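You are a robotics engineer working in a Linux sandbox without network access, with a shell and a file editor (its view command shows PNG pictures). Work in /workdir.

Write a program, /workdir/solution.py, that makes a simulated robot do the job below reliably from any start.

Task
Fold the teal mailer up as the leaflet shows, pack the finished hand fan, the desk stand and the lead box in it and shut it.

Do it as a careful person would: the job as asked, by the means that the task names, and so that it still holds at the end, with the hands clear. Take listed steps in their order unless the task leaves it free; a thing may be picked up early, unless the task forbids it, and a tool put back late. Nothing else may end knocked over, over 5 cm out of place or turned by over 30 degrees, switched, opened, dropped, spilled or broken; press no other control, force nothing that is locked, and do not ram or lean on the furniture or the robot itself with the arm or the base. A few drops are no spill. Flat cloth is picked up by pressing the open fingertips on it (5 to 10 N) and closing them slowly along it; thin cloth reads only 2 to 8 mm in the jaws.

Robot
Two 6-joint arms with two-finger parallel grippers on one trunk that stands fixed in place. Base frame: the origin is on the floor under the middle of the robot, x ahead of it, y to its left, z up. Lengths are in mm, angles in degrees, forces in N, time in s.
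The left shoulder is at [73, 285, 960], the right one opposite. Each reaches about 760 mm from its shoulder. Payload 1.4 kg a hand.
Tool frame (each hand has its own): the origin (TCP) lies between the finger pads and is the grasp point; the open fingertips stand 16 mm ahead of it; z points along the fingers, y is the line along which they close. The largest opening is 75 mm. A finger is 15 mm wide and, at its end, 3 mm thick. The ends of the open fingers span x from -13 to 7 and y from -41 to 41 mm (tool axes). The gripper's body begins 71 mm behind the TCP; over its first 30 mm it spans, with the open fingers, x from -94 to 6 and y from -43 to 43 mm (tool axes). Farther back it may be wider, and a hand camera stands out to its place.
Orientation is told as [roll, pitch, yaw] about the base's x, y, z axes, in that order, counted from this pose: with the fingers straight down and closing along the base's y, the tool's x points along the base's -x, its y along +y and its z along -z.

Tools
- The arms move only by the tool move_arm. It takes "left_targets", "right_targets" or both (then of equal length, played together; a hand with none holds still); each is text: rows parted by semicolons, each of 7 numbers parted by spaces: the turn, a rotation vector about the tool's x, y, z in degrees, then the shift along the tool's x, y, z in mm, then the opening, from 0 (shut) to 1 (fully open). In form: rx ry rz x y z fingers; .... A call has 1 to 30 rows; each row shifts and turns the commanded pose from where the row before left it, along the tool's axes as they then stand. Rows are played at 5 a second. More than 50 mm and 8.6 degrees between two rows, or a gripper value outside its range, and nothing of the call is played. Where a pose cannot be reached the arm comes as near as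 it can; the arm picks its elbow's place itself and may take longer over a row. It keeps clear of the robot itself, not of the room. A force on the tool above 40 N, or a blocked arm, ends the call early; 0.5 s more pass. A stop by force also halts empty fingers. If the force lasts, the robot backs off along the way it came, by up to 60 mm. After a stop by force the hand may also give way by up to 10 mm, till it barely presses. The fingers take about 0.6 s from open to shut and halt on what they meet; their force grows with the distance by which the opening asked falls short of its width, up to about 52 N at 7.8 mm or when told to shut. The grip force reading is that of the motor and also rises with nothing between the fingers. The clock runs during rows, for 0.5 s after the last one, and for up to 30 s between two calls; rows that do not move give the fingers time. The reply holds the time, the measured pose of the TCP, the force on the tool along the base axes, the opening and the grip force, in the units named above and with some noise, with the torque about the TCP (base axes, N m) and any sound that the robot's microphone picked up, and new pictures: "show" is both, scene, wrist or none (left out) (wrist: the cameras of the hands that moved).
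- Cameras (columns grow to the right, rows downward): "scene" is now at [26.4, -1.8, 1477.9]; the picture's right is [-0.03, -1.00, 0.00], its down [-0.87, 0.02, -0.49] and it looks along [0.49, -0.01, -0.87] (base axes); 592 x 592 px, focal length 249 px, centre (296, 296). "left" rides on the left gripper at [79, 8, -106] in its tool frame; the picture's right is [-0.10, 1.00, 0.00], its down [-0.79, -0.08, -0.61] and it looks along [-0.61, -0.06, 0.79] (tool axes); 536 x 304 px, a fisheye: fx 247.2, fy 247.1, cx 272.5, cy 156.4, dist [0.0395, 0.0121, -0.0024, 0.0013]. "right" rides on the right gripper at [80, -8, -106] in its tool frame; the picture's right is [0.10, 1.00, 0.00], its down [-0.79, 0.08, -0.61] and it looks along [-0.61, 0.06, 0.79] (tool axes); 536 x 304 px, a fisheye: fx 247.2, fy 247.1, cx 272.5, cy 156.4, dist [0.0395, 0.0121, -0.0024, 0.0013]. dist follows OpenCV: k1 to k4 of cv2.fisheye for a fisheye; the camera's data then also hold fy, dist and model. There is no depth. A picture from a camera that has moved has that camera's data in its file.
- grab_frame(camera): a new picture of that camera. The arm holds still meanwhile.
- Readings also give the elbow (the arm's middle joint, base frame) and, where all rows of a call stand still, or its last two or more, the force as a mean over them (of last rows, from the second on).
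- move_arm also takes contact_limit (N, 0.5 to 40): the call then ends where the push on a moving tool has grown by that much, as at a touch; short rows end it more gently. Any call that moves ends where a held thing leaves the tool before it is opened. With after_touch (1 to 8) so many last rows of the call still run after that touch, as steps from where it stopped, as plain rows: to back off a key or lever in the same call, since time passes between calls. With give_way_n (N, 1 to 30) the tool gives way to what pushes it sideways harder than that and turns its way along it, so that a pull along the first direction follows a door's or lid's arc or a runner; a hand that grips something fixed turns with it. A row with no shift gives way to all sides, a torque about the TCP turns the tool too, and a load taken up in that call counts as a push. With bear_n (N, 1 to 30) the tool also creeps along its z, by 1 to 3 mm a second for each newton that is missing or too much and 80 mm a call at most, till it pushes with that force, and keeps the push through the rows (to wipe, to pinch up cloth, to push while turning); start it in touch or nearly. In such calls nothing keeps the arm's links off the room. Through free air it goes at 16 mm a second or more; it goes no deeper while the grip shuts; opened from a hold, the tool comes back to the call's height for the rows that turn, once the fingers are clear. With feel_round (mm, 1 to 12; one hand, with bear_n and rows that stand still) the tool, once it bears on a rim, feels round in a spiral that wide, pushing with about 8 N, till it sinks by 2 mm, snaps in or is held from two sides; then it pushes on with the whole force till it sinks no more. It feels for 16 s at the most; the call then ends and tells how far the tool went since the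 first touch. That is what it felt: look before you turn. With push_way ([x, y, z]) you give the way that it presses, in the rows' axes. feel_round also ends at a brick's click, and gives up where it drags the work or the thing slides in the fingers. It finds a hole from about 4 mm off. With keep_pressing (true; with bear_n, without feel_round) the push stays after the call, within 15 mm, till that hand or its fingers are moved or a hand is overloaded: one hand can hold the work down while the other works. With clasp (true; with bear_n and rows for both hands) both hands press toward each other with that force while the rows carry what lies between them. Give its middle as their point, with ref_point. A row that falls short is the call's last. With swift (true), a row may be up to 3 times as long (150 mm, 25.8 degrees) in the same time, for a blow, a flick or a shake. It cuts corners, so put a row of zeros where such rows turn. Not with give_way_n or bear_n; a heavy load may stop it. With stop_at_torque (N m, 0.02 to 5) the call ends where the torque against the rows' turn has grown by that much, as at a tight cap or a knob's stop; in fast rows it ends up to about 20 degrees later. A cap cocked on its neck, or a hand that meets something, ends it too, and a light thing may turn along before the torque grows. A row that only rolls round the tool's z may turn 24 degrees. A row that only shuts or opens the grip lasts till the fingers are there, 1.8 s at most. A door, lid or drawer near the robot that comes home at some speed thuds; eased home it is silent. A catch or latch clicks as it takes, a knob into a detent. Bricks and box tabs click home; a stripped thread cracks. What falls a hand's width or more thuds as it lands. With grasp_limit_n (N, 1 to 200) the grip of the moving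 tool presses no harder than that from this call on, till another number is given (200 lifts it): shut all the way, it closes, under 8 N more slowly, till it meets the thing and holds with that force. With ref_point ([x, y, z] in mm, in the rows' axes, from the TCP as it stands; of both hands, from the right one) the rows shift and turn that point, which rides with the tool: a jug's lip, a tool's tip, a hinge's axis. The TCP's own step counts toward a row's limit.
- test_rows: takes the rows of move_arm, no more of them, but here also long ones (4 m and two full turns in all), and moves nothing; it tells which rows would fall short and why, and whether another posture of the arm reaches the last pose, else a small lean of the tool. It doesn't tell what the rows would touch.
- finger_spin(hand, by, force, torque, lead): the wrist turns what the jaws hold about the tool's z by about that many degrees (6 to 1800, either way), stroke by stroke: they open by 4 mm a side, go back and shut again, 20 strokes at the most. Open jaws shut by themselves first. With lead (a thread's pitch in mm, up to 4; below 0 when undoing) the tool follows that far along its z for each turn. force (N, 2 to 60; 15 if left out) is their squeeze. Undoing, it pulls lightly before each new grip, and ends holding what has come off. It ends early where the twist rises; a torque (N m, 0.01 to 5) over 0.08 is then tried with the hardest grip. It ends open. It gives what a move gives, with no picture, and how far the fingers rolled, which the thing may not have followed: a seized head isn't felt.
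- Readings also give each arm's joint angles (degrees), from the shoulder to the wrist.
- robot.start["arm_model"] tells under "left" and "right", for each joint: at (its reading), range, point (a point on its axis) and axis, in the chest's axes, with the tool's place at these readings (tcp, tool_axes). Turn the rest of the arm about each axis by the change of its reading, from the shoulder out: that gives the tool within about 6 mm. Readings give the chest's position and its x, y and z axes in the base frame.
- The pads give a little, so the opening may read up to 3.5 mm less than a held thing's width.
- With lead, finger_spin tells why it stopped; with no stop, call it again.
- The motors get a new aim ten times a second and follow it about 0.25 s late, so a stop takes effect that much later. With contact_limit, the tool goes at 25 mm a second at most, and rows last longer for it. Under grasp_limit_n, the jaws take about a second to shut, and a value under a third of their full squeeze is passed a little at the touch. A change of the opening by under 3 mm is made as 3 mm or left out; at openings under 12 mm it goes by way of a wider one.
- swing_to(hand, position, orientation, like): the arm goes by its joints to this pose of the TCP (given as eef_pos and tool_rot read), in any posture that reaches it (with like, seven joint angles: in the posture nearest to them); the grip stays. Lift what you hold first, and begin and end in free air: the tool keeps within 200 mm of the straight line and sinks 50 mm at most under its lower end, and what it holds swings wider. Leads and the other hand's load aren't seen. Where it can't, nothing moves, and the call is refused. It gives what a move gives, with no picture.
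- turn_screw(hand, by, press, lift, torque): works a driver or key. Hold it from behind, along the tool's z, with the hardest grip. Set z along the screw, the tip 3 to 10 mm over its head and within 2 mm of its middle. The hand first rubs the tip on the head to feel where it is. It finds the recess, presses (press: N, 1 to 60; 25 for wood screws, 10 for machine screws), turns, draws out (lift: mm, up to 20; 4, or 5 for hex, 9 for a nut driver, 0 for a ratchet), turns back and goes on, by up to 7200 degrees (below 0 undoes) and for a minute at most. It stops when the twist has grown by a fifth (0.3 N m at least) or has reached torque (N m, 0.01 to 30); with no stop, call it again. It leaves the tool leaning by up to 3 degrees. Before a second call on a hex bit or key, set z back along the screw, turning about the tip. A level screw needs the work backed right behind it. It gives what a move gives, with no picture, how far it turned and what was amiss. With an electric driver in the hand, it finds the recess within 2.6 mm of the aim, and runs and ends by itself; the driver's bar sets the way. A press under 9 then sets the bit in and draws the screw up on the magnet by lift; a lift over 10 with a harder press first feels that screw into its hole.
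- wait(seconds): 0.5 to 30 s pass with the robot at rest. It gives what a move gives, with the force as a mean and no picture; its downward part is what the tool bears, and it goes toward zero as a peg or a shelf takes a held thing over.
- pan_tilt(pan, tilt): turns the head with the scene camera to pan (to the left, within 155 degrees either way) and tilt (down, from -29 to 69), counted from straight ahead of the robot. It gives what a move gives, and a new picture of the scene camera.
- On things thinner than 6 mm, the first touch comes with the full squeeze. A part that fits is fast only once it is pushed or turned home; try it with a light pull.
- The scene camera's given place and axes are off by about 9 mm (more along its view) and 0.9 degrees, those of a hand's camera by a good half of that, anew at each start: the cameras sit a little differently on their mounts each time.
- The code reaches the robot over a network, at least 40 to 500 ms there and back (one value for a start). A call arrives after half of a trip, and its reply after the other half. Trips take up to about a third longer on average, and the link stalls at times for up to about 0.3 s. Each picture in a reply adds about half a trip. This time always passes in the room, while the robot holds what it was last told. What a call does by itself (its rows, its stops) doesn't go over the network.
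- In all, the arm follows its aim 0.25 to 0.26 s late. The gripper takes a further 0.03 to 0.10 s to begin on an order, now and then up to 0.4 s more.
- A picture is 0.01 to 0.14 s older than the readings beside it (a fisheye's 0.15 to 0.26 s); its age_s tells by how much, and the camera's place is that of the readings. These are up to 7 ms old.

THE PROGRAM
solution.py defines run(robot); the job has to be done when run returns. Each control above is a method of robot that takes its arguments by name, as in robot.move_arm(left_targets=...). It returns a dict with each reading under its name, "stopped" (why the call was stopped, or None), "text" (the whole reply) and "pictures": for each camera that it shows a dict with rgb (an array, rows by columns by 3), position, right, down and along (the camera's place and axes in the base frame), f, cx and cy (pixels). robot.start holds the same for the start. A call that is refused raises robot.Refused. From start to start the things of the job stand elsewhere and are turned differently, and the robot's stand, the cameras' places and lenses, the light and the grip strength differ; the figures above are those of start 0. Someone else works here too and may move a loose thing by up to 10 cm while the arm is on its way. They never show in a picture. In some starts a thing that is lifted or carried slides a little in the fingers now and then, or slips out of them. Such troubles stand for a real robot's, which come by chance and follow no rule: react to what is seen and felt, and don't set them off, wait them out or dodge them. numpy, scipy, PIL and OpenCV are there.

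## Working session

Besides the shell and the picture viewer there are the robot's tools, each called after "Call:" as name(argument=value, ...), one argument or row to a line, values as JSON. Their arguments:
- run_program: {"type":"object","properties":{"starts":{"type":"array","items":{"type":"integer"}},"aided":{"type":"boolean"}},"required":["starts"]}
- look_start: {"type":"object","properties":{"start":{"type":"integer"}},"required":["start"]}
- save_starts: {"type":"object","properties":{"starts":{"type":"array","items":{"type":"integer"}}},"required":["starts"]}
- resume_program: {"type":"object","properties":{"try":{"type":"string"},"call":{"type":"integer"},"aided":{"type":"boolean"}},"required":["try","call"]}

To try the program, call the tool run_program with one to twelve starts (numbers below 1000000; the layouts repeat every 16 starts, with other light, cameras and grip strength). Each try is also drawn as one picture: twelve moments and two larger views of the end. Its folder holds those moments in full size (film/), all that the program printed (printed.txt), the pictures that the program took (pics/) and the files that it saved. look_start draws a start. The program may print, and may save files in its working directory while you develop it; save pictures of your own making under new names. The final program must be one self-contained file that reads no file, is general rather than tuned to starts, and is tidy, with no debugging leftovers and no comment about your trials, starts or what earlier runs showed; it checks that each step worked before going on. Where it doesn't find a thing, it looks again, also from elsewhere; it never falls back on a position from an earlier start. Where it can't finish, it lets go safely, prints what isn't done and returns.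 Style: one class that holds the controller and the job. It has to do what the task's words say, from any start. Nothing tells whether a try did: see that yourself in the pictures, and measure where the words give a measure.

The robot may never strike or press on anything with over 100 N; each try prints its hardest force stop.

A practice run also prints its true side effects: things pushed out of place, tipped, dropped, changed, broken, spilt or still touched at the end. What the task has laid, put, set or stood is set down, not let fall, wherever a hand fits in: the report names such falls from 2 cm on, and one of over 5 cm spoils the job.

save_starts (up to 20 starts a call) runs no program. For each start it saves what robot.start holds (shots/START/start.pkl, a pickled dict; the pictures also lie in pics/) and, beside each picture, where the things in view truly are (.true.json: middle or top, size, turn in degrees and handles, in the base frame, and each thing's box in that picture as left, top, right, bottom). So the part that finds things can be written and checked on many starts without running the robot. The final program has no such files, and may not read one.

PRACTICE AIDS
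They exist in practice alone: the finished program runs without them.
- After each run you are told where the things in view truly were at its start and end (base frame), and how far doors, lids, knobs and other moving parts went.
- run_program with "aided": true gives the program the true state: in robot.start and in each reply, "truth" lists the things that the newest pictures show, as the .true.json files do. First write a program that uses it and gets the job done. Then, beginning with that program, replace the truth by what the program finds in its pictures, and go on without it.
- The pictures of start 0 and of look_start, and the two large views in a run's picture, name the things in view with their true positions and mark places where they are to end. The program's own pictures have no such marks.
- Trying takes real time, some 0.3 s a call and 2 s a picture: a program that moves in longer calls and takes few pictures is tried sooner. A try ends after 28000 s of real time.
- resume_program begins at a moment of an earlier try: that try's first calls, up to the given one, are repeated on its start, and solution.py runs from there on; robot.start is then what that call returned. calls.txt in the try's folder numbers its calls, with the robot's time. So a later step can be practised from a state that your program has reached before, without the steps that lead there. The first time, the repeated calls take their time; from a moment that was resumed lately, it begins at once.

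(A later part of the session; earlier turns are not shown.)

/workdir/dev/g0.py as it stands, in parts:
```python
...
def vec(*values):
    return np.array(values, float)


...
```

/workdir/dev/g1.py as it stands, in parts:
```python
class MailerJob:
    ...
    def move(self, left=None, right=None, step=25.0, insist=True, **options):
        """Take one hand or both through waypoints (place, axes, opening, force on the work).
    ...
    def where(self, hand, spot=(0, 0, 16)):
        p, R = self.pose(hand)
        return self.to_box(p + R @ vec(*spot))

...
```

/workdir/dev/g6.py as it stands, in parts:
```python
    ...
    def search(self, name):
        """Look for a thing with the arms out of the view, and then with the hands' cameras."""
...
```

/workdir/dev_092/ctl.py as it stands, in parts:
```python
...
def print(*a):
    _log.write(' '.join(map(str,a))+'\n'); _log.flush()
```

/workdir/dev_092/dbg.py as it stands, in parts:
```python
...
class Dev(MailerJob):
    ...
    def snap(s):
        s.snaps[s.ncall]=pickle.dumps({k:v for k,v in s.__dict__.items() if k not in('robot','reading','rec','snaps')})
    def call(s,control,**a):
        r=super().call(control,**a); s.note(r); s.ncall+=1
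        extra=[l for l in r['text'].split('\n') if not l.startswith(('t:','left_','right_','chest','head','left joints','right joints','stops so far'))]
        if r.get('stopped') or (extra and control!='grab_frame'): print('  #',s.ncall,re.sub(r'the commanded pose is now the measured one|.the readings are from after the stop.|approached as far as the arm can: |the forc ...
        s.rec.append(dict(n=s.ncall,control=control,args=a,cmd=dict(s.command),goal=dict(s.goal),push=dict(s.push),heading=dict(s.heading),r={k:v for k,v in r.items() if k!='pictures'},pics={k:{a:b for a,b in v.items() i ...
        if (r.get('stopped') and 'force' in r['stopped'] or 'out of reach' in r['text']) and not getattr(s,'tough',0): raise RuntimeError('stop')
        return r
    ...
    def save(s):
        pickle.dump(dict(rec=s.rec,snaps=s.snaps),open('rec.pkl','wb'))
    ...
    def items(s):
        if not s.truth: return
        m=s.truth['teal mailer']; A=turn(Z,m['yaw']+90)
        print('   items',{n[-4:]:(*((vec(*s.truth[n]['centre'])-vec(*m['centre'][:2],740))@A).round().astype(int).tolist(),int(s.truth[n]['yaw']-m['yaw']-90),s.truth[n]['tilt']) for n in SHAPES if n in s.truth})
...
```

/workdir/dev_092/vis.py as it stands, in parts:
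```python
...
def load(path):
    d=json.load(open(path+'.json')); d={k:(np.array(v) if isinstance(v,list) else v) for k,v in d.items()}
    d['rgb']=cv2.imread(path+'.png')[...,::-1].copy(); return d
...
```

```bash
cd /workdir; for s in 39 44 43; do echo == $s; grep -n "wings in" runs/093_start$s/log.txt | head -1; awk '/MARK wings in/{f=1} f' runs/093_start$s/log.txt | head -24 | cut -c1-230; done
```

```text
== 39
184:== MARK wings in call 387 t 748.5
== MARK wings in call 387 t 748.5
  locate[391] d= [-1.4 -1.9] -0.5 q 0.65 0.06  | box 410 -30 741 3 0 fw=90 liw=98 lwing=86 low=90 lwt=81 l=33 riw=94 rwing=86 row=90 rwt=86 tf=66  tabl=105.9,0.6 tabr=105.8,0.1
  locate[391] d= [ 1.  -3.2] 0.3 q 0.81 0.04 lid=33-4 flap=66+1 | box 410 -30 741 3 0 fw=90 liw=98 lwing=86 low=90 lwt=81 l=33 riw=94 rwing=86 row=90 rwt=86 tf=66  tabl=105.9,0.6 tabr=105.8,0.1
[391] side view: l [ -9.9 216.2 113. ] e=[-0.7 -0.6 -2. ] r=0.5 F=[-0.5  1.   0.1] o=74.5
[393] A: l [-36.9   5.  152.9] e=[-2.3  5.  -1. ] r=1.0 F=[-0.4  0.6  1.9] o=53.7
[398] 47 [117.  47.] [ 79.2 -13.   43.6] [-0.2 -0.5 -2.  -3.   1.4 -0.6]: l [-42.2  -4.1 114.2] e=[-4.6 -4.1  1.8] r=1.2 F=[-10.2   3.6   3.2] o=51.3
[402] 53 [110.  52.] [ 80.6 -13.4  43.5] [-0.7 -0.8 -1.6 -4.6  3.8 -0.6]: l [-40.   -0.6 101.7] e=[ 2.  -0.6  0.6] r=0.8 F=[-10.4   3.8   2.7] o=51.3
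[404] 60 [111.  60.] [ 80.4 -14.1  43.4] [-0.3 -0.9 -1.6 -6.2  3.8 -0.6]: l [-44.6   0.3  88.4] e=[ 0.5  0.3 -0.9] r=0.7 F=[-6.8 -0.5  1.9] o=51.3
[408] 66 [106.  63.] [ 80.7 -15.6  43.7] [-1.  -0.2 -1.1 -5.3  4.7 -1.1]: l [-40.3   2.4  80.5] e=[6.6 2.4 3.3] r=1.9 F=[-10.7   3.7   5.2] o=51.3
[412] 72 [104.  64.] [ 83.1 -18.3  43.6] [-1.6  2.  -0.7 -4.1  3.1 -1.1]: l [-38.9 -11.1  78.3] e=[  8.5 -11.1  13.3] r=3.5 F=[-15.1   2.1  15.8] o=51.3
[414] off: l [-37.3 128.5 208.4] e=[ 0.1 -1.5 -1.6] r=1.0 F=[ 2.2 -1.8  0.8] o=54.1
  locate[418] d= [-2.5 -3.7] 0.1 q 0.46 0.03  | box 429 -18 741 -10 0 fw=91 lwing=88 low=90 lwt=81 l=64 riw=94 rwing=88 row=90 rwt=85 tf=54  tabl=105.7,0.6 tabr=105.9,0.1
  locate[418] d= [ 1.1 -3.9] 0.8 q 0.63 0.06 lid=64-11 flap=54+24 | box 429 -18 741 -10 0 fw=91 lwing=88 low=90 lwt=81 l=64 riw=94 rwing=88 row=90 rwt=85 tf=54  tabl=105.7,0.6 tabr=105.9,0.1
[418] side view: l [-54.6 198.  112.1] e=[ 2.   0.7 -2.9] r=0.8 F=[-0.4 -0.2  1.4] o=75.1
[420] A: l [-62.8   6.2 115.1] e=[-10.5   5.4 -11.1] r=3.1 F=[ 3.3 -2.  -0.1] o=54.1
[425] 60 [117.  65.] [ 80.  -18.3  31.8] [ 0.3  0.4 -2.  -4.4  1.6  0. ]: l [-51.6  10.3  79.6] e=[-6.4 10.3 -9. ] r=3.0 F=[-7.1  2.4 -0.2] o=51.7
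[429] 63 [117.  65.] [ 79.9 -20.9  31.4] [ 0.6  0.  -2.  -7.  -0.6 -0.5]: l [-52.1   7.3  78.9] e=[-5.8  7.3 -3.9] r=1.9 F=[-8.6  3.7  0.6] o=51.7
[433] 66 [119.  68.] [ 79.2 -22.4  31.3] [ 0.2  0.3 -1.  -7.  -0.9 -0.5]: l [-54.7   4.7  73.1] e=[-7.7  4.7 -3.8] r=2.0 F=[-12.9   5.4   8.8] o=51.7
[437] 69 [121.  70.] [ 79.2 -23.9  31.4] [-0.2  1.  -1.1 -7.  -0.4 -1.2]: l [-56.3   4.1  67.6] e=[-9.   4.1 -3.4] r=2.1 F=[-16.    5.8  12. ] o=51.7
[441] 72 [115.  72.] [ 82.7 -28.8  31.4] [-0.4  1.6 -0.3 -7.  -1.6 -0. ]: l [-50.4   4.5  64.8] e=[-3.   4.5 -0.2] r=1.4 F=[-14.7   5.6  20.7] o=51.3
[442] turned: l [ 3.7  3.4 82. ] e=[ 6.3  3.4 -4.5] r=2.2 F=[-3.   1.6  1.9] o=71.7
[444] pressed: l [-4.2  5.6 74.1] e=[1.8 5.6 5.6] r=1.9 F=[-0.6  0.1 14.2] o=74.5
[446] off: l [-38.2 129.7 209.5] e=[-0.7 -0.3 -0.5] r=0.8 F=[ 3.4 -1.   0.8] o=53.7
  locate[450] d= [-1.1  1.5] 0.4 q 0.46 0.04  | box 452 -25 741 -19 0 fw=91 lwing=88 low=90 lwt=81 l=65 riw=94 row=90 rwt=85 tf=54  tabl=105.7,0.6 tabr=105.8,0.1
== 44
194:== MARK wings in call 404 t 706.2
== MARK wings in call 404 t 706.2
  locate[408] d= [-0.1  1.2] -0.3 q 0.66 0.05  | box 414 -30 741 6 0 fw=90 liw=100 lwing=86 low=90 lwt=80 l=32 rfe=90 riw=99 rwing=86 row=90 rwt=80 tf=65  tabl=105.9,0.7 tabr=105.9,0.7
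  locate[408] d= [-1.5 -0.6] 0.3 q 0.76 0.04 lid=32-4 flap=65+0 | box 414 -30 741 6 0 fw=90 liw=100 lwing=86 low=90 lwt=80 l=32 rfe=90 riw=99 rwing=86 row=90 rwt=80 tf=65  tabl=105.9,0.7 tabr=105.9,0.7
[408] side view: l [-10.  216.3 121.2] e=[-4.  -0.4  6.2] r=1.7 F=[0.1 0.3 1.5] o=74.7
[410] A: l [-40.2   0.7 160. ] e=[-5.5  0.7  6.1] r=2.1 F=[ 0.2 -0.7  1.9] o=53.8
[415] 47 [110.  48.] [ 77.7 -10.5  36.8] [-0.4 -0.5  1.1 -5.3  2.9 -1. ]: l [-37.5   5.7 108.8] e=[ 0.1  5.7 -3.7] r=1.8 F=[-7.3  3.   1.6] o=51.3
[419] 53 [113.  55.] [ 75.4 -10.8  37. ] [-0.1 -0.4  0.7 -7.   1.8 -1. ]: l [-43.7   4.   97.3] e=[-1.8  4.  -3.7] r=1.3 F=[-7.9  4.   1.9] o=51.3
[420] 60 [113.  58.] [ 73.3 -10.9  37. ] [-0.1 -0.4  0.7 -7.   1.8 -1. ]: l [-46.2   2.1  91.4] e=[-1.1  2.1  2.1] r=1.1 F=[-3.6 -0.7  2.7] o=51.3
[421] 66 [111.  63.] [ 73.2 -11.   37.1] [-0.1 -0.4  0.7 -7.   1.8 -1. ]: l [-45.7   0.5  81.1] e=[1.2 0.5 3.9] r=0.8 F=[-3.1 -0.6  2.5] o=51.1
[425] 72 [104.  67.] [ 72.7 -11.1  37.2] [ 1.   1.5  0.9 -1.7  0.4 -1. ]: l [-39.   -6.7  73.9] e=[ 8.5 -6.7  8.9] r=2.6 F=[-3.3  1.4  5.3] o=51.4
[426] turned: l [ 0.2 -3.  95.8] e=[ 2.8 -3.   9.3] r=1.4 F=[-0.   2.2  2.5] o=71.7
[428] pressed: l [-10.2   1.9  73.3] e=[-4.2  1.9  4.7] r=1.6 F=[ 1.4 -1.3 10.1] o=74.6
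[430] off: l [-25.9 126.8 217.8] e=[-1.5 -3.2  7.8] r=1.5 F=[ 2.1 -1.2  0.5] o=53.7
  locate[434] d= [-2.4  0.1] -0.8 q 0.46 0.03  | box 410 -28 741 3 0 fw=91 liw=100 lwing=88 low=90 lwt=80 l=64 rfe=90 riw=99 rwing=88 row=90 rwt=80 tf=60  tabl=105.9,0.7 tabr=105.9,0.6
  locate[434] d= [-2.9 -0.9] -0.8 q 0.61 0.03 lid=64-5 flap=60+8 | box 410 -28 741 3 0 fw=91 liw=100 lwing=88 low=90 lwt=80 l=64 rfe=90 riw=99 rwing=88 row=90 rwt=80 tf=60  tabl=105.9,0.7 tabr=105.9,0.6
[434] side view: l [-20.9 210.1 120.7] e=[-5.4 -2.   5.7] r=2.0 F=[-0.3 -0.5  0.3] o=74.7
[436] A: l [-70.4   3.6 118.1] e=[-13.3   2.4   2.5] r=3.7 F=[ 2.2 -2.6 -0.5] o=53.7
[441] 65 [114.  66.] [ 83.3 -13.8  38. ] [-0.5  1.3  0.9 -7.   3.6 -1.3]: l [-49.    6.7  76.2] e=[-2.2  6.7 -2.7] r=1.9 F=[-9.8  4.5  7.3] o=51.7
[445] 67 [112.  68.] [ 83.8 -14.2  38.2] [-1.   1.   0.4 -7.   2.6 -1.3]: l [-47.1  10.3  72.5] e=[ 0.  10.3 -2.9] r=2.2 F=[-9.   3.4  1. ] o=51.8
[449] 68 [115.  70.] [ 82.8 -15.4  38.2] [-0.7  1.9  0.2 -7.   3.6 -1.3]: l [-50.6   8.8  68.2] e=[-3.3  8.8 -3.8] r=2.1 F=[-11.2   6.    7.5] o=51.5
[453] 70 [116.  72.] [ 81.4 -16.5  38.3] [-1.5  2.   0.3 -7.   2.7 -1.3]: l [-51.4   9.8  64.9] e=[-3.9  9.8 -3.6] r=2.2 F=[-14.1   5.   10.6] o=51.6
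[457] 72 [120.  73.] [ 79.5 -17.1  38.4] [-1.4  2.   1.3 -7.   4.9 -1.3]: l [-55.1   9.3  63.1] e=[-7.7  9.3 -1.9] r=2.4 F=[-13.6   3.6   9.7] o=51.4
[458] turned: l [-5.6  2.1 90.5] e=[-3.   2.1  4. ] r=1.2 F=[-0.7  2.1  2.1] o=71.7
[460] pressed: l [-15.    5.9  73. ] e=[-9.   5.9  4.5] r=2.8 F=[ 0.8 -0.6  9.9] o=74.5
== 43
185:== MARK wings in call 378 t 812.6
== MARK wings in call 378 t 812.6
  locate[382] d= [-0.  -0.4] -0.0 q 0.64 0.05  | box 414 -21 741 4 0 fw=90 liw=99 lwing=86 low=90 lwt=81 l=32 rfe=90 riw=97 rwing=86 row=90 rwt=82 tf=65  tabl=105.9,0.6 tabr=105.8,0.4
  locate[382] d= [ 1.3 -2.4] 0.5 q 0.83 0.04 lid=32-1 flap=65+1 | box 414 -21 741 4 0 fw=90 liw=99 lwing=86 low=90 lwt=81 l=32 rfe=90 riw=97 rwing=86 row=90 rwt=82 tf=65  tabl=105.9,0.6 tabr=105.8,0.4
[382] side view: l [ -7.9 217.2 112.6] e=[ 1.5 -1.3 -2.4] r=0.4 F=[0.2 1.4 0.8] o=75.0
[384] A: l [-36.8  -0.9 151.5] e=[-2.2 -0.9 -2.4] r=0.8 F=[-0.7  0.3  2. ] o=54.0
[389] 47 [110.  47.] [ 78.  -11.5  34.3] [-0.3 -1.7  0.3 -1.3  1.9  0. ]: l [-35.8   4.  111.3] e=[ 1.8  4.  -1.1] r=1.4 F=[-3.4 -0.6  1.8] o=51.4
[393] 53 [105.  51.] [ 74.1 -11.5  34.4] [ 1.  -0.7 -0.3  0.2 -1.8  0. ]: l [-33.8  -0.3 102. ] e=[ 8.2 -0.3  0.9] r=1.9 F=[-3.2  4.   2.1] o=51.7
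[397] 60 [106.  57.] [ 72.8 -11.6  34.5] [ 1.4 -0.3  0.5 -0.9 -4.   1. ]: l [-38.1  -2.9  91.8] e=[ 7.  -2.9  2.5] r=1.9 F=[-2.   4.2  4.2] o=51.9
[398] 66 [111.  65.] [ 72.7 -11.6  34.6] [ 1.4 -0.3  0.5 -0.9 -4.   1. ]: l [-45.8  -1.2  78.9] e=[ 1.1 -1.2  1.7] r=0.5 F=[0.9 0.6 1. ] o=51.7
[399] 72 [111.  71.] [ 72.9 -11.7  34.5] [ 1.4 -0.3  0.5 -0.9 -4.   1. ]: l [-46.   -1.8  67.3] e=[ 1.4 -1.8  2.3] r=0.8 F=[-0.1 -0.9  3.6] o=51.7
[400] turned: l [13.6 -3.7 95.1] e=[16.2 -3.7  8.5] r=4.2 F=[-0.9  2.1  5.6] o=69.7
[402] pressed: l [ 4.5 -0.4 68.5] e=[10.5 -0.4 -0.1] r=2.6 F=[ 0.3 -0.3 12.6] o=74.8
[404] off: l [-20.  128.6 210.5] e=[ 2.7 -1.4  0.5] r=0.7 F=[ 2.6 -0.7  0.1] o=53.8
  locate[408] d= [-0.2  0.5] -0.7 q 0.19 0.04  | box 419 -21 741 3 0 fw=89 liw=99 lwing=89 low=90 lwt=81 l=91 rfe=90 riw=97 rwing=89 row=90 rwt=82 tf=89  tabl=105.9,0.6 tabr=105.8,0.4
  locate[408] d= [ 0.1 -0.8] -0.7 q 0.49 0.02 lid=91-3 flap=89+1 | box 419 -21 741 3 0 fw=89 liw=99 lwing=89 low=90 lwt=81 l=91 rfe=90 riw=97 rwing=89 row=90 rwt=82 tf=89  tabl=105.9,0.6 tabr=105.8,0.4
[408] side view: l [-18.3 212.6 113.7] e=[ 1.  -0.5 -1.3] r=0.7 F=[ 0.3 -0.5  1.1] o=74.8
== MARK shut call 408 t 868.2
The mailer is folded, packed and shut.
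[412 879s] end: l [-159.9  460.4  205. ] e=[-2.2 -1.   1. ] r=1.1 F=[-2.  -1.7 -1.1] o=74.8 | box 419 -21 741 3 0 liw=99 low=90 lwt=81 riw=97 rwing=89 row=90 rwt=82  tabl=105.9,0.6 tabr=105.8,0.4
   items {' fan': (-20, -1, 25, -88, 0), 'tand': (50, 54, 16, 90, 0), ' box': (43, -40, 14, 89, 0)}
== MARK end call 412 t 878.6
```

```bash
cd /workdir; cat > dev/tr2.py <<'EOF'
import pickle,sys,re,glob,numpy as np
for run in sorted(sum([glob.glob(f'/workdir/runs/{n}_start*') for n in sys.argv[1:]],[])):
    try: log=open(run+'/log.txt').read(); d=pickle.load(open(run+'/rec.pkl','rb'))
    except Exception: continue
    R={x['n']:x for x in d['rec']}
    def tr(n):
        T={t['name'].replace('teal mailer ',''):t for t in R[n]['r']['truth']}
        m=T['teal mailer']; return m['centre'][0],m['yaw']+90,T['lid']['now'],T['tuck flap']['now']
    a=re.search(r'\[(\d+)\] A:',log); e=re.search(r'\[(\d+)\] 72 \[(.*?)\]',log); t=re.search(r'\[(\d+)\] turned: .*? e=\[(.*?)\].*?F=\[(.*?)\]',log)
    if not a: continue
    try:
        n=int(a[1]); b0,b1,b2=tr(n-1),tr(n),tr(n+1); c=tr(int(e[1])); u=tr(int(t[1]))
        print(run[-11:],f'pre l={b0[2]:.0f} f={b0[3]:.0f} | A dx={b1[0]-b0[0]:.0f} l={b1[2]:.0f} f={b1[3]:.0f} | dx={b2[0]-b0[0]:.0f} l={b2[2]:.0f} f={b2[3]:.0f} | end dx={c[0]-b0[0]:.0f} dyaw={c[1]-b0[1]:.0f} l={c[2]:.0f} f={c[3]:.0f} found {e[2]} | turned l={u[2]:.0f} f={u[3]:.0f} e={t[2]} F={t[3]}')
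    except Exception as x: print(run,x)
EOF
python3 dev/tr2.py 085 086 089 093
```

```text
086_start16 pre l=29 f=63 | A dx=-1 l=43 f=65 | dx=-1 l=55 f=103 | end dx=6 dyaw=1 l=71 f=116 found 112.  70. | turned l=72 f=102 e=10.3 -0.1  2.3 F=-0.1  1.9  3.3
086_start17 pre l=29 f=67 | A dx=-1 l=41 f=67 | dx=1 l=55 f=106 | end dx=5 dyaw=0 l=59 f=121 found 110.  58. | turned l=70 f=102 e=10.8 -1.9  4.9 F=-0.6  1.7  4.4
086_start18 pre l=30 f=66 | A dx=-4 l=40 f=66 | dx=-3 l=51 f=111 | end dx=0 dyaw=0 l=68 f=123 found 110.  70. | turned l=65 f=104 e=13.6 -1.1  7.5 F=-1.9  2.3  3. 
086_start19 pre l=30 f=66 | A dx=0 l=41 f=66 | dx=6 l=53 f=105 | end dx=3 dyaw=0 l=65 f=123 found 114.  64. | turned l=66 f=104 e=12.9 -2.5  6.5 F=0.3 1.9 4.3
086_start20 pre l=32 f=66 | A dx=-1 l=39 f=68 | dx=-1 l=52 f=114 | end dx=2 dyaw=-1 l=71 f=124 found 109.  71. | turned l=66 f=103 e=12.8 -2.1  7.8 F=-1.   3.5  2.5
086_start21 pre l=31 f=67 | A dx=-1 l=41 f=67 | dx=1 l=50 f=113 | end dx=3 dyaw=-1 l=70 f=118 found 109.  69. | turned l=70 f=103 e= 9.5 -1.2  5.8 F=-1.   2.   2.9
086_start22 pre l=31 f=66 | A dx=0 l=41 f=67 | dx=0 l=52 f=112 | end dx=2 dyaw=-3 l=71 f=121 found 112.  71. | turned l=66 f=103 e=13.5 -1.9  7.8 F=-0.4  2.1  3.7
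086_start25 pre l=31 f=66 | A dx=0 l=43 f=66 | dx=3 l=53 f=114 | end dx=7 dyaw=0 l=69 f=125 found 106.  69. | turned l=68 f=103 e=12.4 -1.3  6.4 F=-0.8  2.4  5. 
086_start26 pre l=31 f=66 | A dx=-1 l=44 f=66 | dx=2 l=53 f=113 | end dx=7 dyaw=-1 l=71 f=124 found 111.  71. | turned l=64 f=104 e=16.3 -2.4  9.8 F=-1.4  1.8  5. 
086_start27 pre l=31 f=67 | A dx=-2 l=40 f=68 | dx=-2 l=48 f=115 | end dx=0 dyaw=-1 l=67 f=126 found 110.  70. | turned l=62 f=104 e=16.5 -2.7 10.7 F=-0.9  2.3  4.9
086_start28 pre l=31 f=67 | A dx=-4 l=40 f=67 | dx=-4 l=52 f=111 | end dx=-8 dyaw=0 l=49 f=131 found 106.  55. | turned l=63 f=104 e=12.5 -1.1 10.3 F=-1.3  2.6  3.8
089_start23 pre l=29 f=66 | A dx=-15 l=44 f=68 | dx=1 l=56 f=105 | end dx=0 dyaw=-1 l=71 f=126 found 114.  71. | turned l=66 f=104 e=14.4 -2.3  8.8 F=0.7 1.6 3.4
089_start29 pre l=32 f=66 | A dx=-1 l=41 f=66 | dx=-1 l=51 f=113 | end dx=4 dyaw=-2 l=70 f=121 found 110.  71. | turned l=66 f=103 e=15.6 -2.   8.2 F=-1.1  1.6  5. 
089_start30 pre l=29 f=68 | A dx=0 l=41 f=69 | dx=1 l=53 f=108 | end dx=6 dyaw=-2 l=71 f=122 found 111.  71. | turned l=67 f=104 e=13.9 -2.   5.6 F=-0.7  2.9  4.6
089_start31 pre l=29 f=65 | A dx=0 l=40 f=68 | dx=0 l=52 f=110 | end dx=1 dyaw=-1 l=72 f=125 found 112.  71. | turned l=66 f=104 e=15.4 -2.4  7.9 F=-1.5  3.   3.8
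089_start32 pre l=32 f=66 | A dx=-2 l=44 f=67 | dx=1 l=54 f=108 | end dx=2 dyaw=-3 l=71 f=122 found 109.  69. | turned l=73 f=102 e=11.7 -1.8  1.3 F=-0.9  1.3  3.6
089_start33 pre l=31 f=65 | A dx=0 l=42 f=65 | dx=0 l=56 f=103 | end dx=5 dyaw=-2 l=71 f=123 found 109.  71. | turned l=67 f=103 e=13.4 -3.3  7.2 F=-0.3  2.6  4.1
089_start34 pre l=31 f=66 | A dx=-2 l=40 f=67 | dx=0 l=52 f=111 | end dx=3 dyaw=-1 l=71 f=122 found 111.  71. | turned l=66 f=103 e=15.  -1.9  7.4 F=-0.8  1.9  4.3
089_start35 pre l=31 f=66 | A dx=0 l=42 f=67 | dx=1 l=56 f=102 | end dx=6 dyaw=-2 l=70 f=122 found 106.  69. | turned l=72 f=102 e=10.7 -2.3  2.2 F=-1.5  2.5  4.4
089_start37 pre l=28 f=66 | A dx=0 l=41 f=69 | dx=1 l=52 f=113 | end dx=4 dyaw=-1 l=71 f=123 found 110.  71. | turned l=66 f=104 e=14.1 -1.6  7.1 F=-0.8  1.2  3.9
089_start38 pre l=32 f=66 | A dx=0 l=41 f=66 | dx=0 l=51 f=115 | end dx=4 dyaw=-2 l=70 f=122 found 105.  68. | turned l=68 f=103 e=13.4 -0.9  6.3 F=-1.4  1.8  2.5
089_start40 pre l=29 f=68 | A dx=0 l=41 f=68 | dx=1 l=53 f=114 | end dx=1 dyaw=-3 l=71 f=122 found 114.  71. | turned l=67 f=104 e=13.8 -2.5  6.6 F=-0.7  1.3  4.1
093_start29 pre l=31 f=66 | A dx=-6 l=42 f=66 | dx=-3 l=50 f=114 | end dx=1 dyaw=-1 l=70 f=123 found 109.  71. | turned l=65 f=104 e=16.4 -1.3  8.  F=-0.8  1.9  3.8
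093_start36 pre l=31 f=67 | A dx=0 l=41 f=69 | dx=0 l=53 f=116 | end dx=0 dyaw=0 l=69 f=124 found 108.  69. | turned l=69 f=103 e=10.5 -0.6  5.3 F=-0.6  1.9  4.3
093_start39 pre l=33 f=66 | A dx=-27 l=49 f=66 | dx=6 l=70 f=66 | end dx=38 dyaw=-10 l=87 f=48 found 104.  64. | turned l=81 f=67 e= 6.3  3.4 -4.5 F=-3.   1.6  1.9
093_start41 pre l=30 f=66 | A dx=0 l=40 f=68 | dx=1 l=50 f=113 | end dx=5 dyaw=-2 l=69 f=127 found 110.  71. | turned l=62 f=104 e=16.6 -4.1  9.  F=-1.4  2.1  4.1
093_start42 pre l=28 f=64 | A dx=0 l=42 f=67 | dx=0 l=51 f=113 | end dx=4 dyaw=-1 l=70 f=125 found 112.  71. | turned l=65 f=103 e=13.2 -1.8  6.4 F=-0.4  3.4  3.3
093_start43 pre l=32 f=65 | A dx=0 l=41 f=66 | dx=0 l=52 f=112 | end dx=7 dyaw=-2 l=69 f=125 found 111.  71. | turned l=64 f=104 e=16.2 -3.7  8.5 F=-0.9  2.1  5.6
093_start44 pre l=32 f=65 | A dx=-1 l=40 f=65 | dx=0 l=51 f=94 | end dx=8 dyaw=-2 l=66 f=123 found 104.  67. | turned l=66 f=74 e= 2.8 -3.   9.3 F=-0.   2.2  2.5
093_start45 pre l=32 f=65 | A dx=-4 l=43 f=66 | dx=-2 l=52 f=111 | end dx=-1 dyaw=-1 l=70 f=119 found 111.  69. | turned l=70 f=103 e=11.6  0.6  4.4 F=-1.1  2.3  4.5
093_start46 pre l=29 f=67 | A dx=0 l=40 f=69 | dx=1 l=53 f=109 | end dx=5 dyaw=-2 l=69 f=124 found 109.  71. | turned l=65 f=104 e=16.  -1.4  8.1 F=-1.   2.1  4.6
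093_start47 pre l=30 f=66 | A dx=-1 l=41 f=66 | dx=0 l=53 f=108 | end dx=8 dyaw=-2 l=71 f=122 found 109.  70. | turned l=67 f=103 e=13.3 -4.5  7.9 F=-1.7  1.8  5.1
093_start48 pre l=29 f=64 | A dx=-1 l=41 f=69 | dx=-1 l=53 f=112 | end dx=3 dyaw=-1 l=71 f=124 found 112.  72. | turned l=66 f=104 e=16.4 -1.3  7.  F=-1.2  2.2  4.8
```

```bash
cd /workdir; cat dev/mk.py; cat >> dev/dbg.py <<'EOF'
def trace(s,rows=1):
    """Split calls into few rows each and print the truth after every one."""
    whole=s.play
    def play(aims,**o):
        n=len(next(iter(aims.values()))); done=0
        for i in range(0,n,rows):
            r,k=whole({h:a[i:i+rows] for h,a in aims.items()},**o); done+=k
            T={t['name'].replace('teal mailer ',''):t for t in r['truth']}; m=T['teal mailer']
            print(f"   ~{s.ncall} box {m['centre'][0]:.0f} {m['centre'][1]:.0f} {m['yaw']+90:.0f} l={T['lid']['now']:.0f} f={T['tuck flap']['now']:.0f}",'front',s.where('left',(0,-37.5*s.opening['left']-1,16)),'rear',s.where('left',(0,37.5*s.opening['left']+1,16)),'r',s.where('right'),vec(*r['left_wrist_force']).round(),vec(*r['right_wrist_force']).round())
            if r['stopped']: break
        return r,done
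    s.play=play
def untrace(s): del s.play
EOF
sed -i "s/if k not in('robot','reading','rec','snaps')/if k not in('robot','reading','rec','snaps','play')/" dev/dbg.py
cat > dev/e60.py <<'EOF'
def exp(s):
    way, lean, start = s.on_flap, (51, -5, 25), s.angles['lid'] - 6
    backstop=lambda force: s.way('right', (73, 11, 40), lean, 0, (-force, 0, 0))
    behind = [s.way('right', point, lean, 0) for point in ((90, 170, 110), (100, 22, 48))]
    above = s.way('left', (-20, 130, 210), (20, 10, 90), 0.72)
    s.move(left=[above, way(start - 12, 152, 54)], right=behind, step=30)
    trace(s)
    s.call('grab_frame',camera='scene'); s.call('grab_frame',camera='right')
    s.move(left=[way(start, 152, 54), way(max(start + 8, 42), 150, 54, press=1)], right=[backstop(0), backstop(0.5)], step=9)
    s.call('grab_frame',camera='scene'); s.call('grab_frame',camera='left'); s.call('grab_frame',camera='right')
EOF
python3 dev/mk.py e60.py 093_start39 391; ls runs | tail -3
```

```text
#!/usr/bin/env python3
# mk.py exp.py [run_dir call]  -> builds a development solution.py
import sys,pickle,base64,glob
src=''.join(open(f).read() for f in sorted(glob.glob('/workdir/dev/g[0-8].py')))+open('/workdir/dev/dbg.py').read()+'\n'+open('/workdir/dev/'+sys.argv[1]).read()
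if len(sys.argv)>2:
    run=sorted(glob.glob(f'/workdir/runs/{sys.argv[2]}*'))[0]
    sn=pickle.load(open(run+'/rec.pkl','rb'))['snaps']; n=int(sys.argv[3]) if len(sys.argv)>3 else max(sn)
    src+='\nSTATE=%r\n'%base64.b64encode(sn[n]).decode(); print(run.split('/')[-1],'call',n)
open('/workdir/solution.py','w').write(src); compile(src,'s','exec')
093_start39 call 391
093_start47
093_start48
093_start49
```

Call:
resume_program(
  try="093_start39",
  call=391,
  aided=true,
)

```text
start 39: the program ran to its end; ended at 770 s after 17 calls; force stops 1, the hardest at 40 N; side effects: fan box back is still touched; fan box flap is still touched; picture: runs/094_start39/film.png
truly, at the start (base frame, mm): teal mailer middle [418.0, 53.0, 741.0], turned -109.0 degrees; finished hand fan middle [584.0, 278.0, 762.0], turned 148.0 degrees; teal mailer inside top [422.0, 52.0, 743.0], turned -109.0 degrees; desk stand middle [567.0, -212.0, 753.0], turned 3.0 degrees; lead box middle [363.0, -275.0, 751.0], turned 17.0 degrees; teal mailer front wall middle [327.0, 84.0, 741.0], turned to 0.0 degrees (shut 90.0, open 0.0); teal mailer left front ear middle [373.0, 215.0, 741.0], turned to -0.0 degrees (shut 90.0, open 0.0); teal mailer right inner wall middle [348.0, -153.0, 741.0], turned to 0.0 degrees (shut 90.0, open 0.0); teal mailer right front ear middle [283.0, -47.0, 741.0], turned to -0.0 degrees (shut 90.0, open 0.0); teal mailer right wall top middle [359.0, -119.0, 741.0], turned to 0.0 degrees (shut 90.0, open 0.0); teal mailer right outer wall middle [371.0, -85.0, 741.0], turned to 0.0 degrees (shut 90.0, open 0.0); teal mailer left outer wall middle [466.0, 191.0, 741.0], turned to 0.0 degrees (shut 90.0, open 0.0); teal mailer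 left wall top middle [477.0, 225.0, 741.0], turned to 0.0 degrees (shut 90.0, open 0.0); teal mailer back wall middle [510.0, 22.0, 741.0], turned to -0.0 degrees (shut 90.0, open 0.0); teal mailer right back ear middle [463.0, -109.0, 741.0], turned to 0.0 degrees (shut 90.0, open 0.0); teal mailer left inner wall middle [489.0, 258.0, 741.0], turned to 0.0 degrees (shut 90.0, open 0.0)
truly, at the end (base frame, mm): teal mailer middle [409.0, -29.0, 741.0], turned -87.0 degrees; finished hand fan middle [387.0, -31.0, 765.0], turned -87.0 degrees; teal mailer tuck flap middle [360.0, -32.0, 888.0], turned to 68.9 degrees (shut 90.0, open 0.0); teal mailer back wall middle [472.0, -26.0, 774.0], turned to 91.0 degrees (shut 90.0, open 0.0); teal mailer lid middle [429.0, -28.0, 853.0], turned to 41.3 degrees (shut 90.0, open 0.0); teal mailer right inner wall middle [414.0, -136.0, 775.0], turned to 93.8 degrees (shut 90.0, open 0.0); teal mailer right outer wall middle [414.0, -143.0, 774.0], turned to 89.6 degrees (shut 90.0, open 0.0); teal mailer right wall top middle [414.0, -139.0, 807.0], turned to 85.5 degrees (shut 90.0, open 0.0); teal mailer right lid wing middle [416.0, -132.0, 837.0], turned to 87.7 degrees (shut 90.0, open 0.0); teal mailer left lid wing middle [406.0, 74.0, 837.0], turned to 87.6 degrees (shut 90.0, open 0.0); teal mailer front wall middle [344.0, -32.0, 774.0], turned to 89.5 degrees (shut 90.0, open 0.0); teal mailer left wall top middle [403.0, 81.0, 807.0], turned to 80.8 degrees (shut 90.0, open 0.0); teal mailer left inner wall middle [403.0, 77.0, 776.0], turned to 98.5 degrees (shut 90.0, open 0.0); teal mailer left outer wall middle [403.0, 84.0, 774.0], turned to 89.6 degrees (shut 90.0, open 0.0); mailer leaflet middle [844.0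, 20.0, 873.0], turned -90.0 degrees
truly, parts that move: teal mailer front wall turns from 90 (shut) to 0 (open) degrees: 0 at the start, 0 to 108.3 on the way, 89.5 at the end; teal mailer left front ear turns from 90 (shut) to 0 (open) degrees: -0 at the start, -0 to 168.6 on the way, 89.6 at the end; teal mailer right inner wall turns from 90 (shut) to 0 (open) degrees: 0 at the start, 0 to 113.2 on the way, 93.8 at the end; teal mailer right front ear turns from 90 (shut) to 0 (open) degrees: -0 at the start, -0 to 172 on the way, 89.6 at the end; teal mailer right wall top turns from 90 (shut) to 0 (open) degrees: 0 at the start, 0 to 98 on the way, 85.5 at the end; teal mailer right outer wall turns from 90 (shut) to 0 (open) degrees: 0 at the start, 0 to 90.4 on the way, 89.6 at the end; teal mailer left outer wall turns from 90 (shut) to 0 (open) degrees: 0 at the start, -3 to 90.6 on the way, 89.6 at the end; teal mailer left wall top turns from 90 (shut) to 0 (open) degrees: 0 at the start, 0 to 88.7 on the way, 80.8 at the end
```

```bash
cd /workdir; cat runs/094_start39/log.txt; ls runs/094_start39/pics
```

```text
   ~395 box 410 -30 3 l=33 f=66 front [ -9.1   7.  206.2] rear [ 45.3   9.1 219.1] r [ 92.6 -21.8  43.7] [0. 1. 1.] [1. 0. 0.]
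   ~396 box 409 -29 3 l=33 f=66 front [-24.5  10.4 192. ] rear [ 30.6  12.  201.9] r [ 82.3 -22.5  37.5] [ 3. -2.  1.] [4. 0. 0.]
   ~397 box 409 -29 3 l=33 f=66 front [-28.3  10.9 193.9] rear [ 26.8  12.6 203.2] r [ 75.5 -19.6  33.7] [ 3. -3.  2.] [ 6. -0. -1.]
   ~398 box 409 -29 3 l=33 f=66 front [-35.1  11.  189.8] rear [ 20.4  12.3 197.5] r [ 68.1 -16.   31.9] [ 3. -3.  2.] [ 5.  0. -0.]
   ~399 box 409 -29 3 l=33 f=66 front [-37.7   6.6 184.9] rear [ 17.8   8.1 192.1] r [ 69.8 -15.3  32. ] [ 3. -2.  1.] [ 6. -0. -1.]
   ~400 box 409 -29 3 l=33 f=66 front [-39.4   2.  180.5] rear [ 16.2   3.4 187.2] r [ 68.6 -15.5  31.5] [ 1. -1.  0.] [ 5.  0. -1.]
   ~401 box 409 -29 3 l=33 f=67 front [-44.4   0.7 171. ] rear [ 11.4   1.7 176.1] r [ 67.8 -15.5  30.7] [-2.  2.  1.] [ 5.  0. -2.]
   ~402 box 409 -29 3 l=34 f=68 front [-46.5  -0.  167.8] rear [  9.3   1.  172.1] r [ 67.9 -15.4  30.7] [0. 1. 2.] [ 5.  0. -1.]
   ~403 box 409 -29 3 l=37 f=68 front [-54.6   0.1 161.8] rear [  1.3   0.7 164.3] r [ 68.  -15.3  30.7] [1. 1. 2.] [ 1.  0. -2.]
   ~404 box 409 -29 3 l=40 f=68 front [-59.7   0.1 155.6] rear [ -3.7   0.6 156.7] r [ 67.9 -15.2  30.7] [-1.  2.  2.] [ 2.  0. -1.]
   ~405 box 409 -29 3 l=41 f=69 front [-63.3  -1.1 151.8] rear [ -7.3  -0.8 151.9] r [ 67.7 -15.3  30.8] [0. 2. 2.] [ 5.  1. -1.]
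== MARK end call 408 t 768.5
444_left.json
444_left.png
446_scene.json
446_scene.png
447_right.json
447_right.png
459_scene.json
459_scene.png
460_left.json
460_left.png
461_right.json
461_right.png
```

```bash
cd /workdir; python3 -c "
from PIL import Image
p='runs/094_start39/pics/'
a=[Image.open(p+'446_scene.png').crop((200,130,420,350)).resize((660,660),Image.LANCZOS),Image.open(p+'459_scene.png').crop((200,130,420,350)).resize((660,660),Image.LANCZOS)]
b=[Image.open(p+'447_right.png'),Image.open(p+'461_right.png')]
o=Image.new('RGB',(1320,964))
for i in range(2): o.paste(a[i],(660*i,0)); o.paste(b[i],(660*i,660))
o.save('view/a.png')"; cat dev/sim.py | head -60; grep -n "def way" -A14 dev/g2.py | head -40
```

```text
import sys,glob,json,pickle
exec(''.join(open(f).read() for f in sorted(glob.glob('/workdir/dev/g[0-8].py'))))
from scipy.spatial import ConvexHull,cKDTree
np.set_printoptions(precision=1,suppress=True,linewidth=200)
def boxv(x,y,z): return np.array([[a,b,c] for a in x for b in y for c in z],float)
def cyl(a,b,r,n=12):
    a=vec(*a);b=vec(*b);d=unit(b-a);u=unit(np.cross(d,[.3,.5,.8]));v=np.cross(d,u)
    return np.array([e+r*(u*np.cos(t)+v*np.sin(t)) for e in(a,b) for t in np.arange(n)*2*np.pi/n])
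def frames(hand,q):
    s=SIDE[hand]
    pts=np.array([[60,0,960],[80,0,960],[80,0,1224],[325,0,1284],[399,0,1284],[399,0,1284]],float)+300*s*Y
    axes=np.array([-s*Z,Y,Y,Y,s*Z,-s*X]);T=from_rotvec(axes*(q-vec(0,0,90,0,90,0))[:,None]);R=np.eye(3);p=np.zeros(3);out=[]
    for i in range(6):
        p,R=R@(pts[i]-T[i]@pts[i])+p,R@T[i]; out.append((p+R@(300*s*Y),R))
    return out
def handparts(hand,g):
    o=37.5*g; P={}
    for sg,n in ((1,'f+'),(-1,'f-')):
        a=np.array([[7,0,16],[-7,0,16],[7,3,16],[-7,3,16],[8,0,-18],[8,12,-18],[-35,0,-22],[-35,11,-22],[10,0,-52],[10,24,-52],[-50,0,-52],[-50,24,-52]],float)
        b=np.array([[-35,0,-22],[-35,11,-22],[-58,0,-38],[-58,22,-38],[-95,0,-50],[-95,34,-50],[-95,0,-66],[-95,34,-66],[10,0,-52],[10,24,-52],[10,0,-62],[10,24,-62]],float)
        for v,m in ((a,n),(b,n+'root')): P[m]=(v+[0,o,0])*[1,sg,1]
    P['plate']=boxv((-94,6),(-43,43),(-85,-62)); P['block']=boxv((-94,-70),(-15,15),(-106,-85))
    P['motor']=cyl((-44,0,-85),(-44,0,-195),29)
    y=8*SIDE[hand]; P['rod']=boxv((-20,85),(y-5,y+5),(-125,-115))
    P['cam']=(boxv((-14,14),(-14,14),(-22,2))@turn(Y,-37.5).T)+[79,y,-106]
    return P
def parts(hand,p,R,g):
    P={k:v@R.T+p for k,v in handparts(hand,g).items()}
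    q=inverse(hand,p,R)
    if q is None: return P
    F=frames(hand,q); tr=lambda v,i:v@F[i][1].T+F[i][0]
    P['m5']=tr(cyl((399,0,1284+33),(399,0,1284+88),30),3)
    P['l4']=tr(np.vstack([cyl((325,-33,1284),(325,33,1284),32),boxv((360,375),(-25,25),(1284,1284+70))]),3)
    P['fore']=tr(np.vstack([boxv((130,),(-33,33),(1248,1320)),boxv((300,),(-27,27),(1258,1312))]),2)
    P['elbow']=tr(np.vstack([cyl((80,-45,1224),(80,45,1224),42),boxv((100,140),(-40,40),(1250,1325))]),2)
    P['upper']=tr(boxv((50,110),(-33,33),(990,1200)),1)
    return P
def surface(v,d=5):
    H=ConvexHull(v);out=[]
    for t in v[H.simplices]:
        n=int(max(np.linalg.norm(t-np.roll(t,1,0),axis=1))/d)+1
        i,j=np.meshgrid(np.arange(n+1),np.arange(n+1));m=i+j<=n
        out.append(t[0]+np.outer(i[m]/n,t[1]-t[0])+np.outer(j[m]/n,t[2]-t[0]))
    P=np.vstack(out); return P[np.unique(np.round(P/(d*.7)).astype(int),axis=0,return_index=True)[1]]
def gjk(A,B):
    "distance between convex vertex sets (0 when they overlap)"
    from scipy.optimize import nnls
    D=(A[:,None]-B[None]).reshape(-1,3); w,_=nnls(np.vstack([D.T,np.full(len(D),1e4)]),np.r_[0,0,0,1e4]); return np.linalg.norm(w@D)
def gap(P,Q,skip=()):
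    best=(1e9,'','')
    c=[(np.linalg.norm(a.mean(0)-b.mean(0))-np.linalg.norm(a-a.mean(0),axis=1).max()-np.linalg.norm(b-b.mean(0),axis=1).max(),k,l) for k,a in P.items() for l,b in Q.items() if k not in skip and l not in skip and (k,l) not in skip]
    for lb,k,l in sorted(c):
        if lb>best[0]: break
        best=min(best,(round(float(gjk(P[k],Q[l])),1),k,l))
    return best
WING=[(133,101.7),(137.5,116),(147,131),(165,147.5),(185,158),(228,158),(249,101.7)]
def panels(a):
    "a: dict of hinge angles (fw bw lid tf, l/r + fe be ow wt iw lw) -> convex slabs in the box frame"
    out={}
    def hinge(T,pt,ax,name):
4:    def way(self, hand, point, lean, opening=None, push=(0, 0, 0), spot=TIP):
5-        """A waypoint that is told as for the left hand, and mirrored for the right one.
6-
7-        The lean is (outward, toward the robot, camera turned outward); the spot of the tool
8-        comes to the point.
9-        """
10-        mirror = vec(1, SIDE[hand], 1)
11-        R = lean if np.ndim(lean) == 2 else leaning(*lean)
12-        return self.at(mirror * point, R * mirror * mirror[:, None], opening, mirror * push, mirror * spot)
13-
14-    def go(self, hand, *points, **options):
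15-        return self.move(**{hand: [self.way(hand, *point) for point in points]}, **options)
16-
17-    def hold(self, hand, point, lean, force=11):
18-        """Press the box's floor down with the shut fingertips."""
--
41:        def way(a, push, beyond=0.0):
42-            return vec(206, 101.7, 0) + (56.3 + beyond) * vec(0, cosd(a), sind(a)), lean, 1, push, OUTER_TIP
43-
44-        self.land(hand, way(0, 0, 8)[0], lean, 1, OUTER_TIP, 1.5)
45-        self.go(hand, way(0, -2.5 * Z, 5), way(0, -force * Y - 2.5 * Z), step=4)
46-        self.go(hand, *[way(a, -force * (1 - a / 90) * Y + Z * min(a / 8, 1.5))
47-                        for a in np.linspace(0, 26, 9)[1:]], step=4)
48-        self.call('wait', seconds=1)
49-        self.note_step('pried', hand, OUTER_TIP)
50-        self.go(hand, way(22, -0.4 * force * Y), way(18, (0, 0, 0), 14), step=6)
51-        self.note_step('left', hand, OUTER_TIP)
52-        self.go(hand, ((206, 170, 58), lean, 1, (0, 0, 0), OUTER_TIP))
53-
54-    def scoop_wing(self, hand, lean):
55-        """Get the outer finger under a wing and raise it between the two."""
56:        def way(a, push, radius):
57-            return vec(206, 101.7, 0) + radius * vec(0, cosd(a), sind(a)), lean, 0.4, push, (0, 15, 16)
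58-
59-        self.land(hand, way(0, 0, 65)[0], lean, 0.4, (0, 15, 16), 1.5)
60-        self.go(hand, way(0, -2 * Z, 59), way(0, -5 * Y - 2 * Z, 54), step=4)
61-        self.go(hand, *[way(a, (a / 14 - 5) * Y + Z * min(a / 8, 1.5), 54 - a / 4.5)
62-                        for a in np.linspace(0, 48, 9)[1:]], step=4)
63-        self.note_step('scooped', hand, (0, 15, 16))
64-
```

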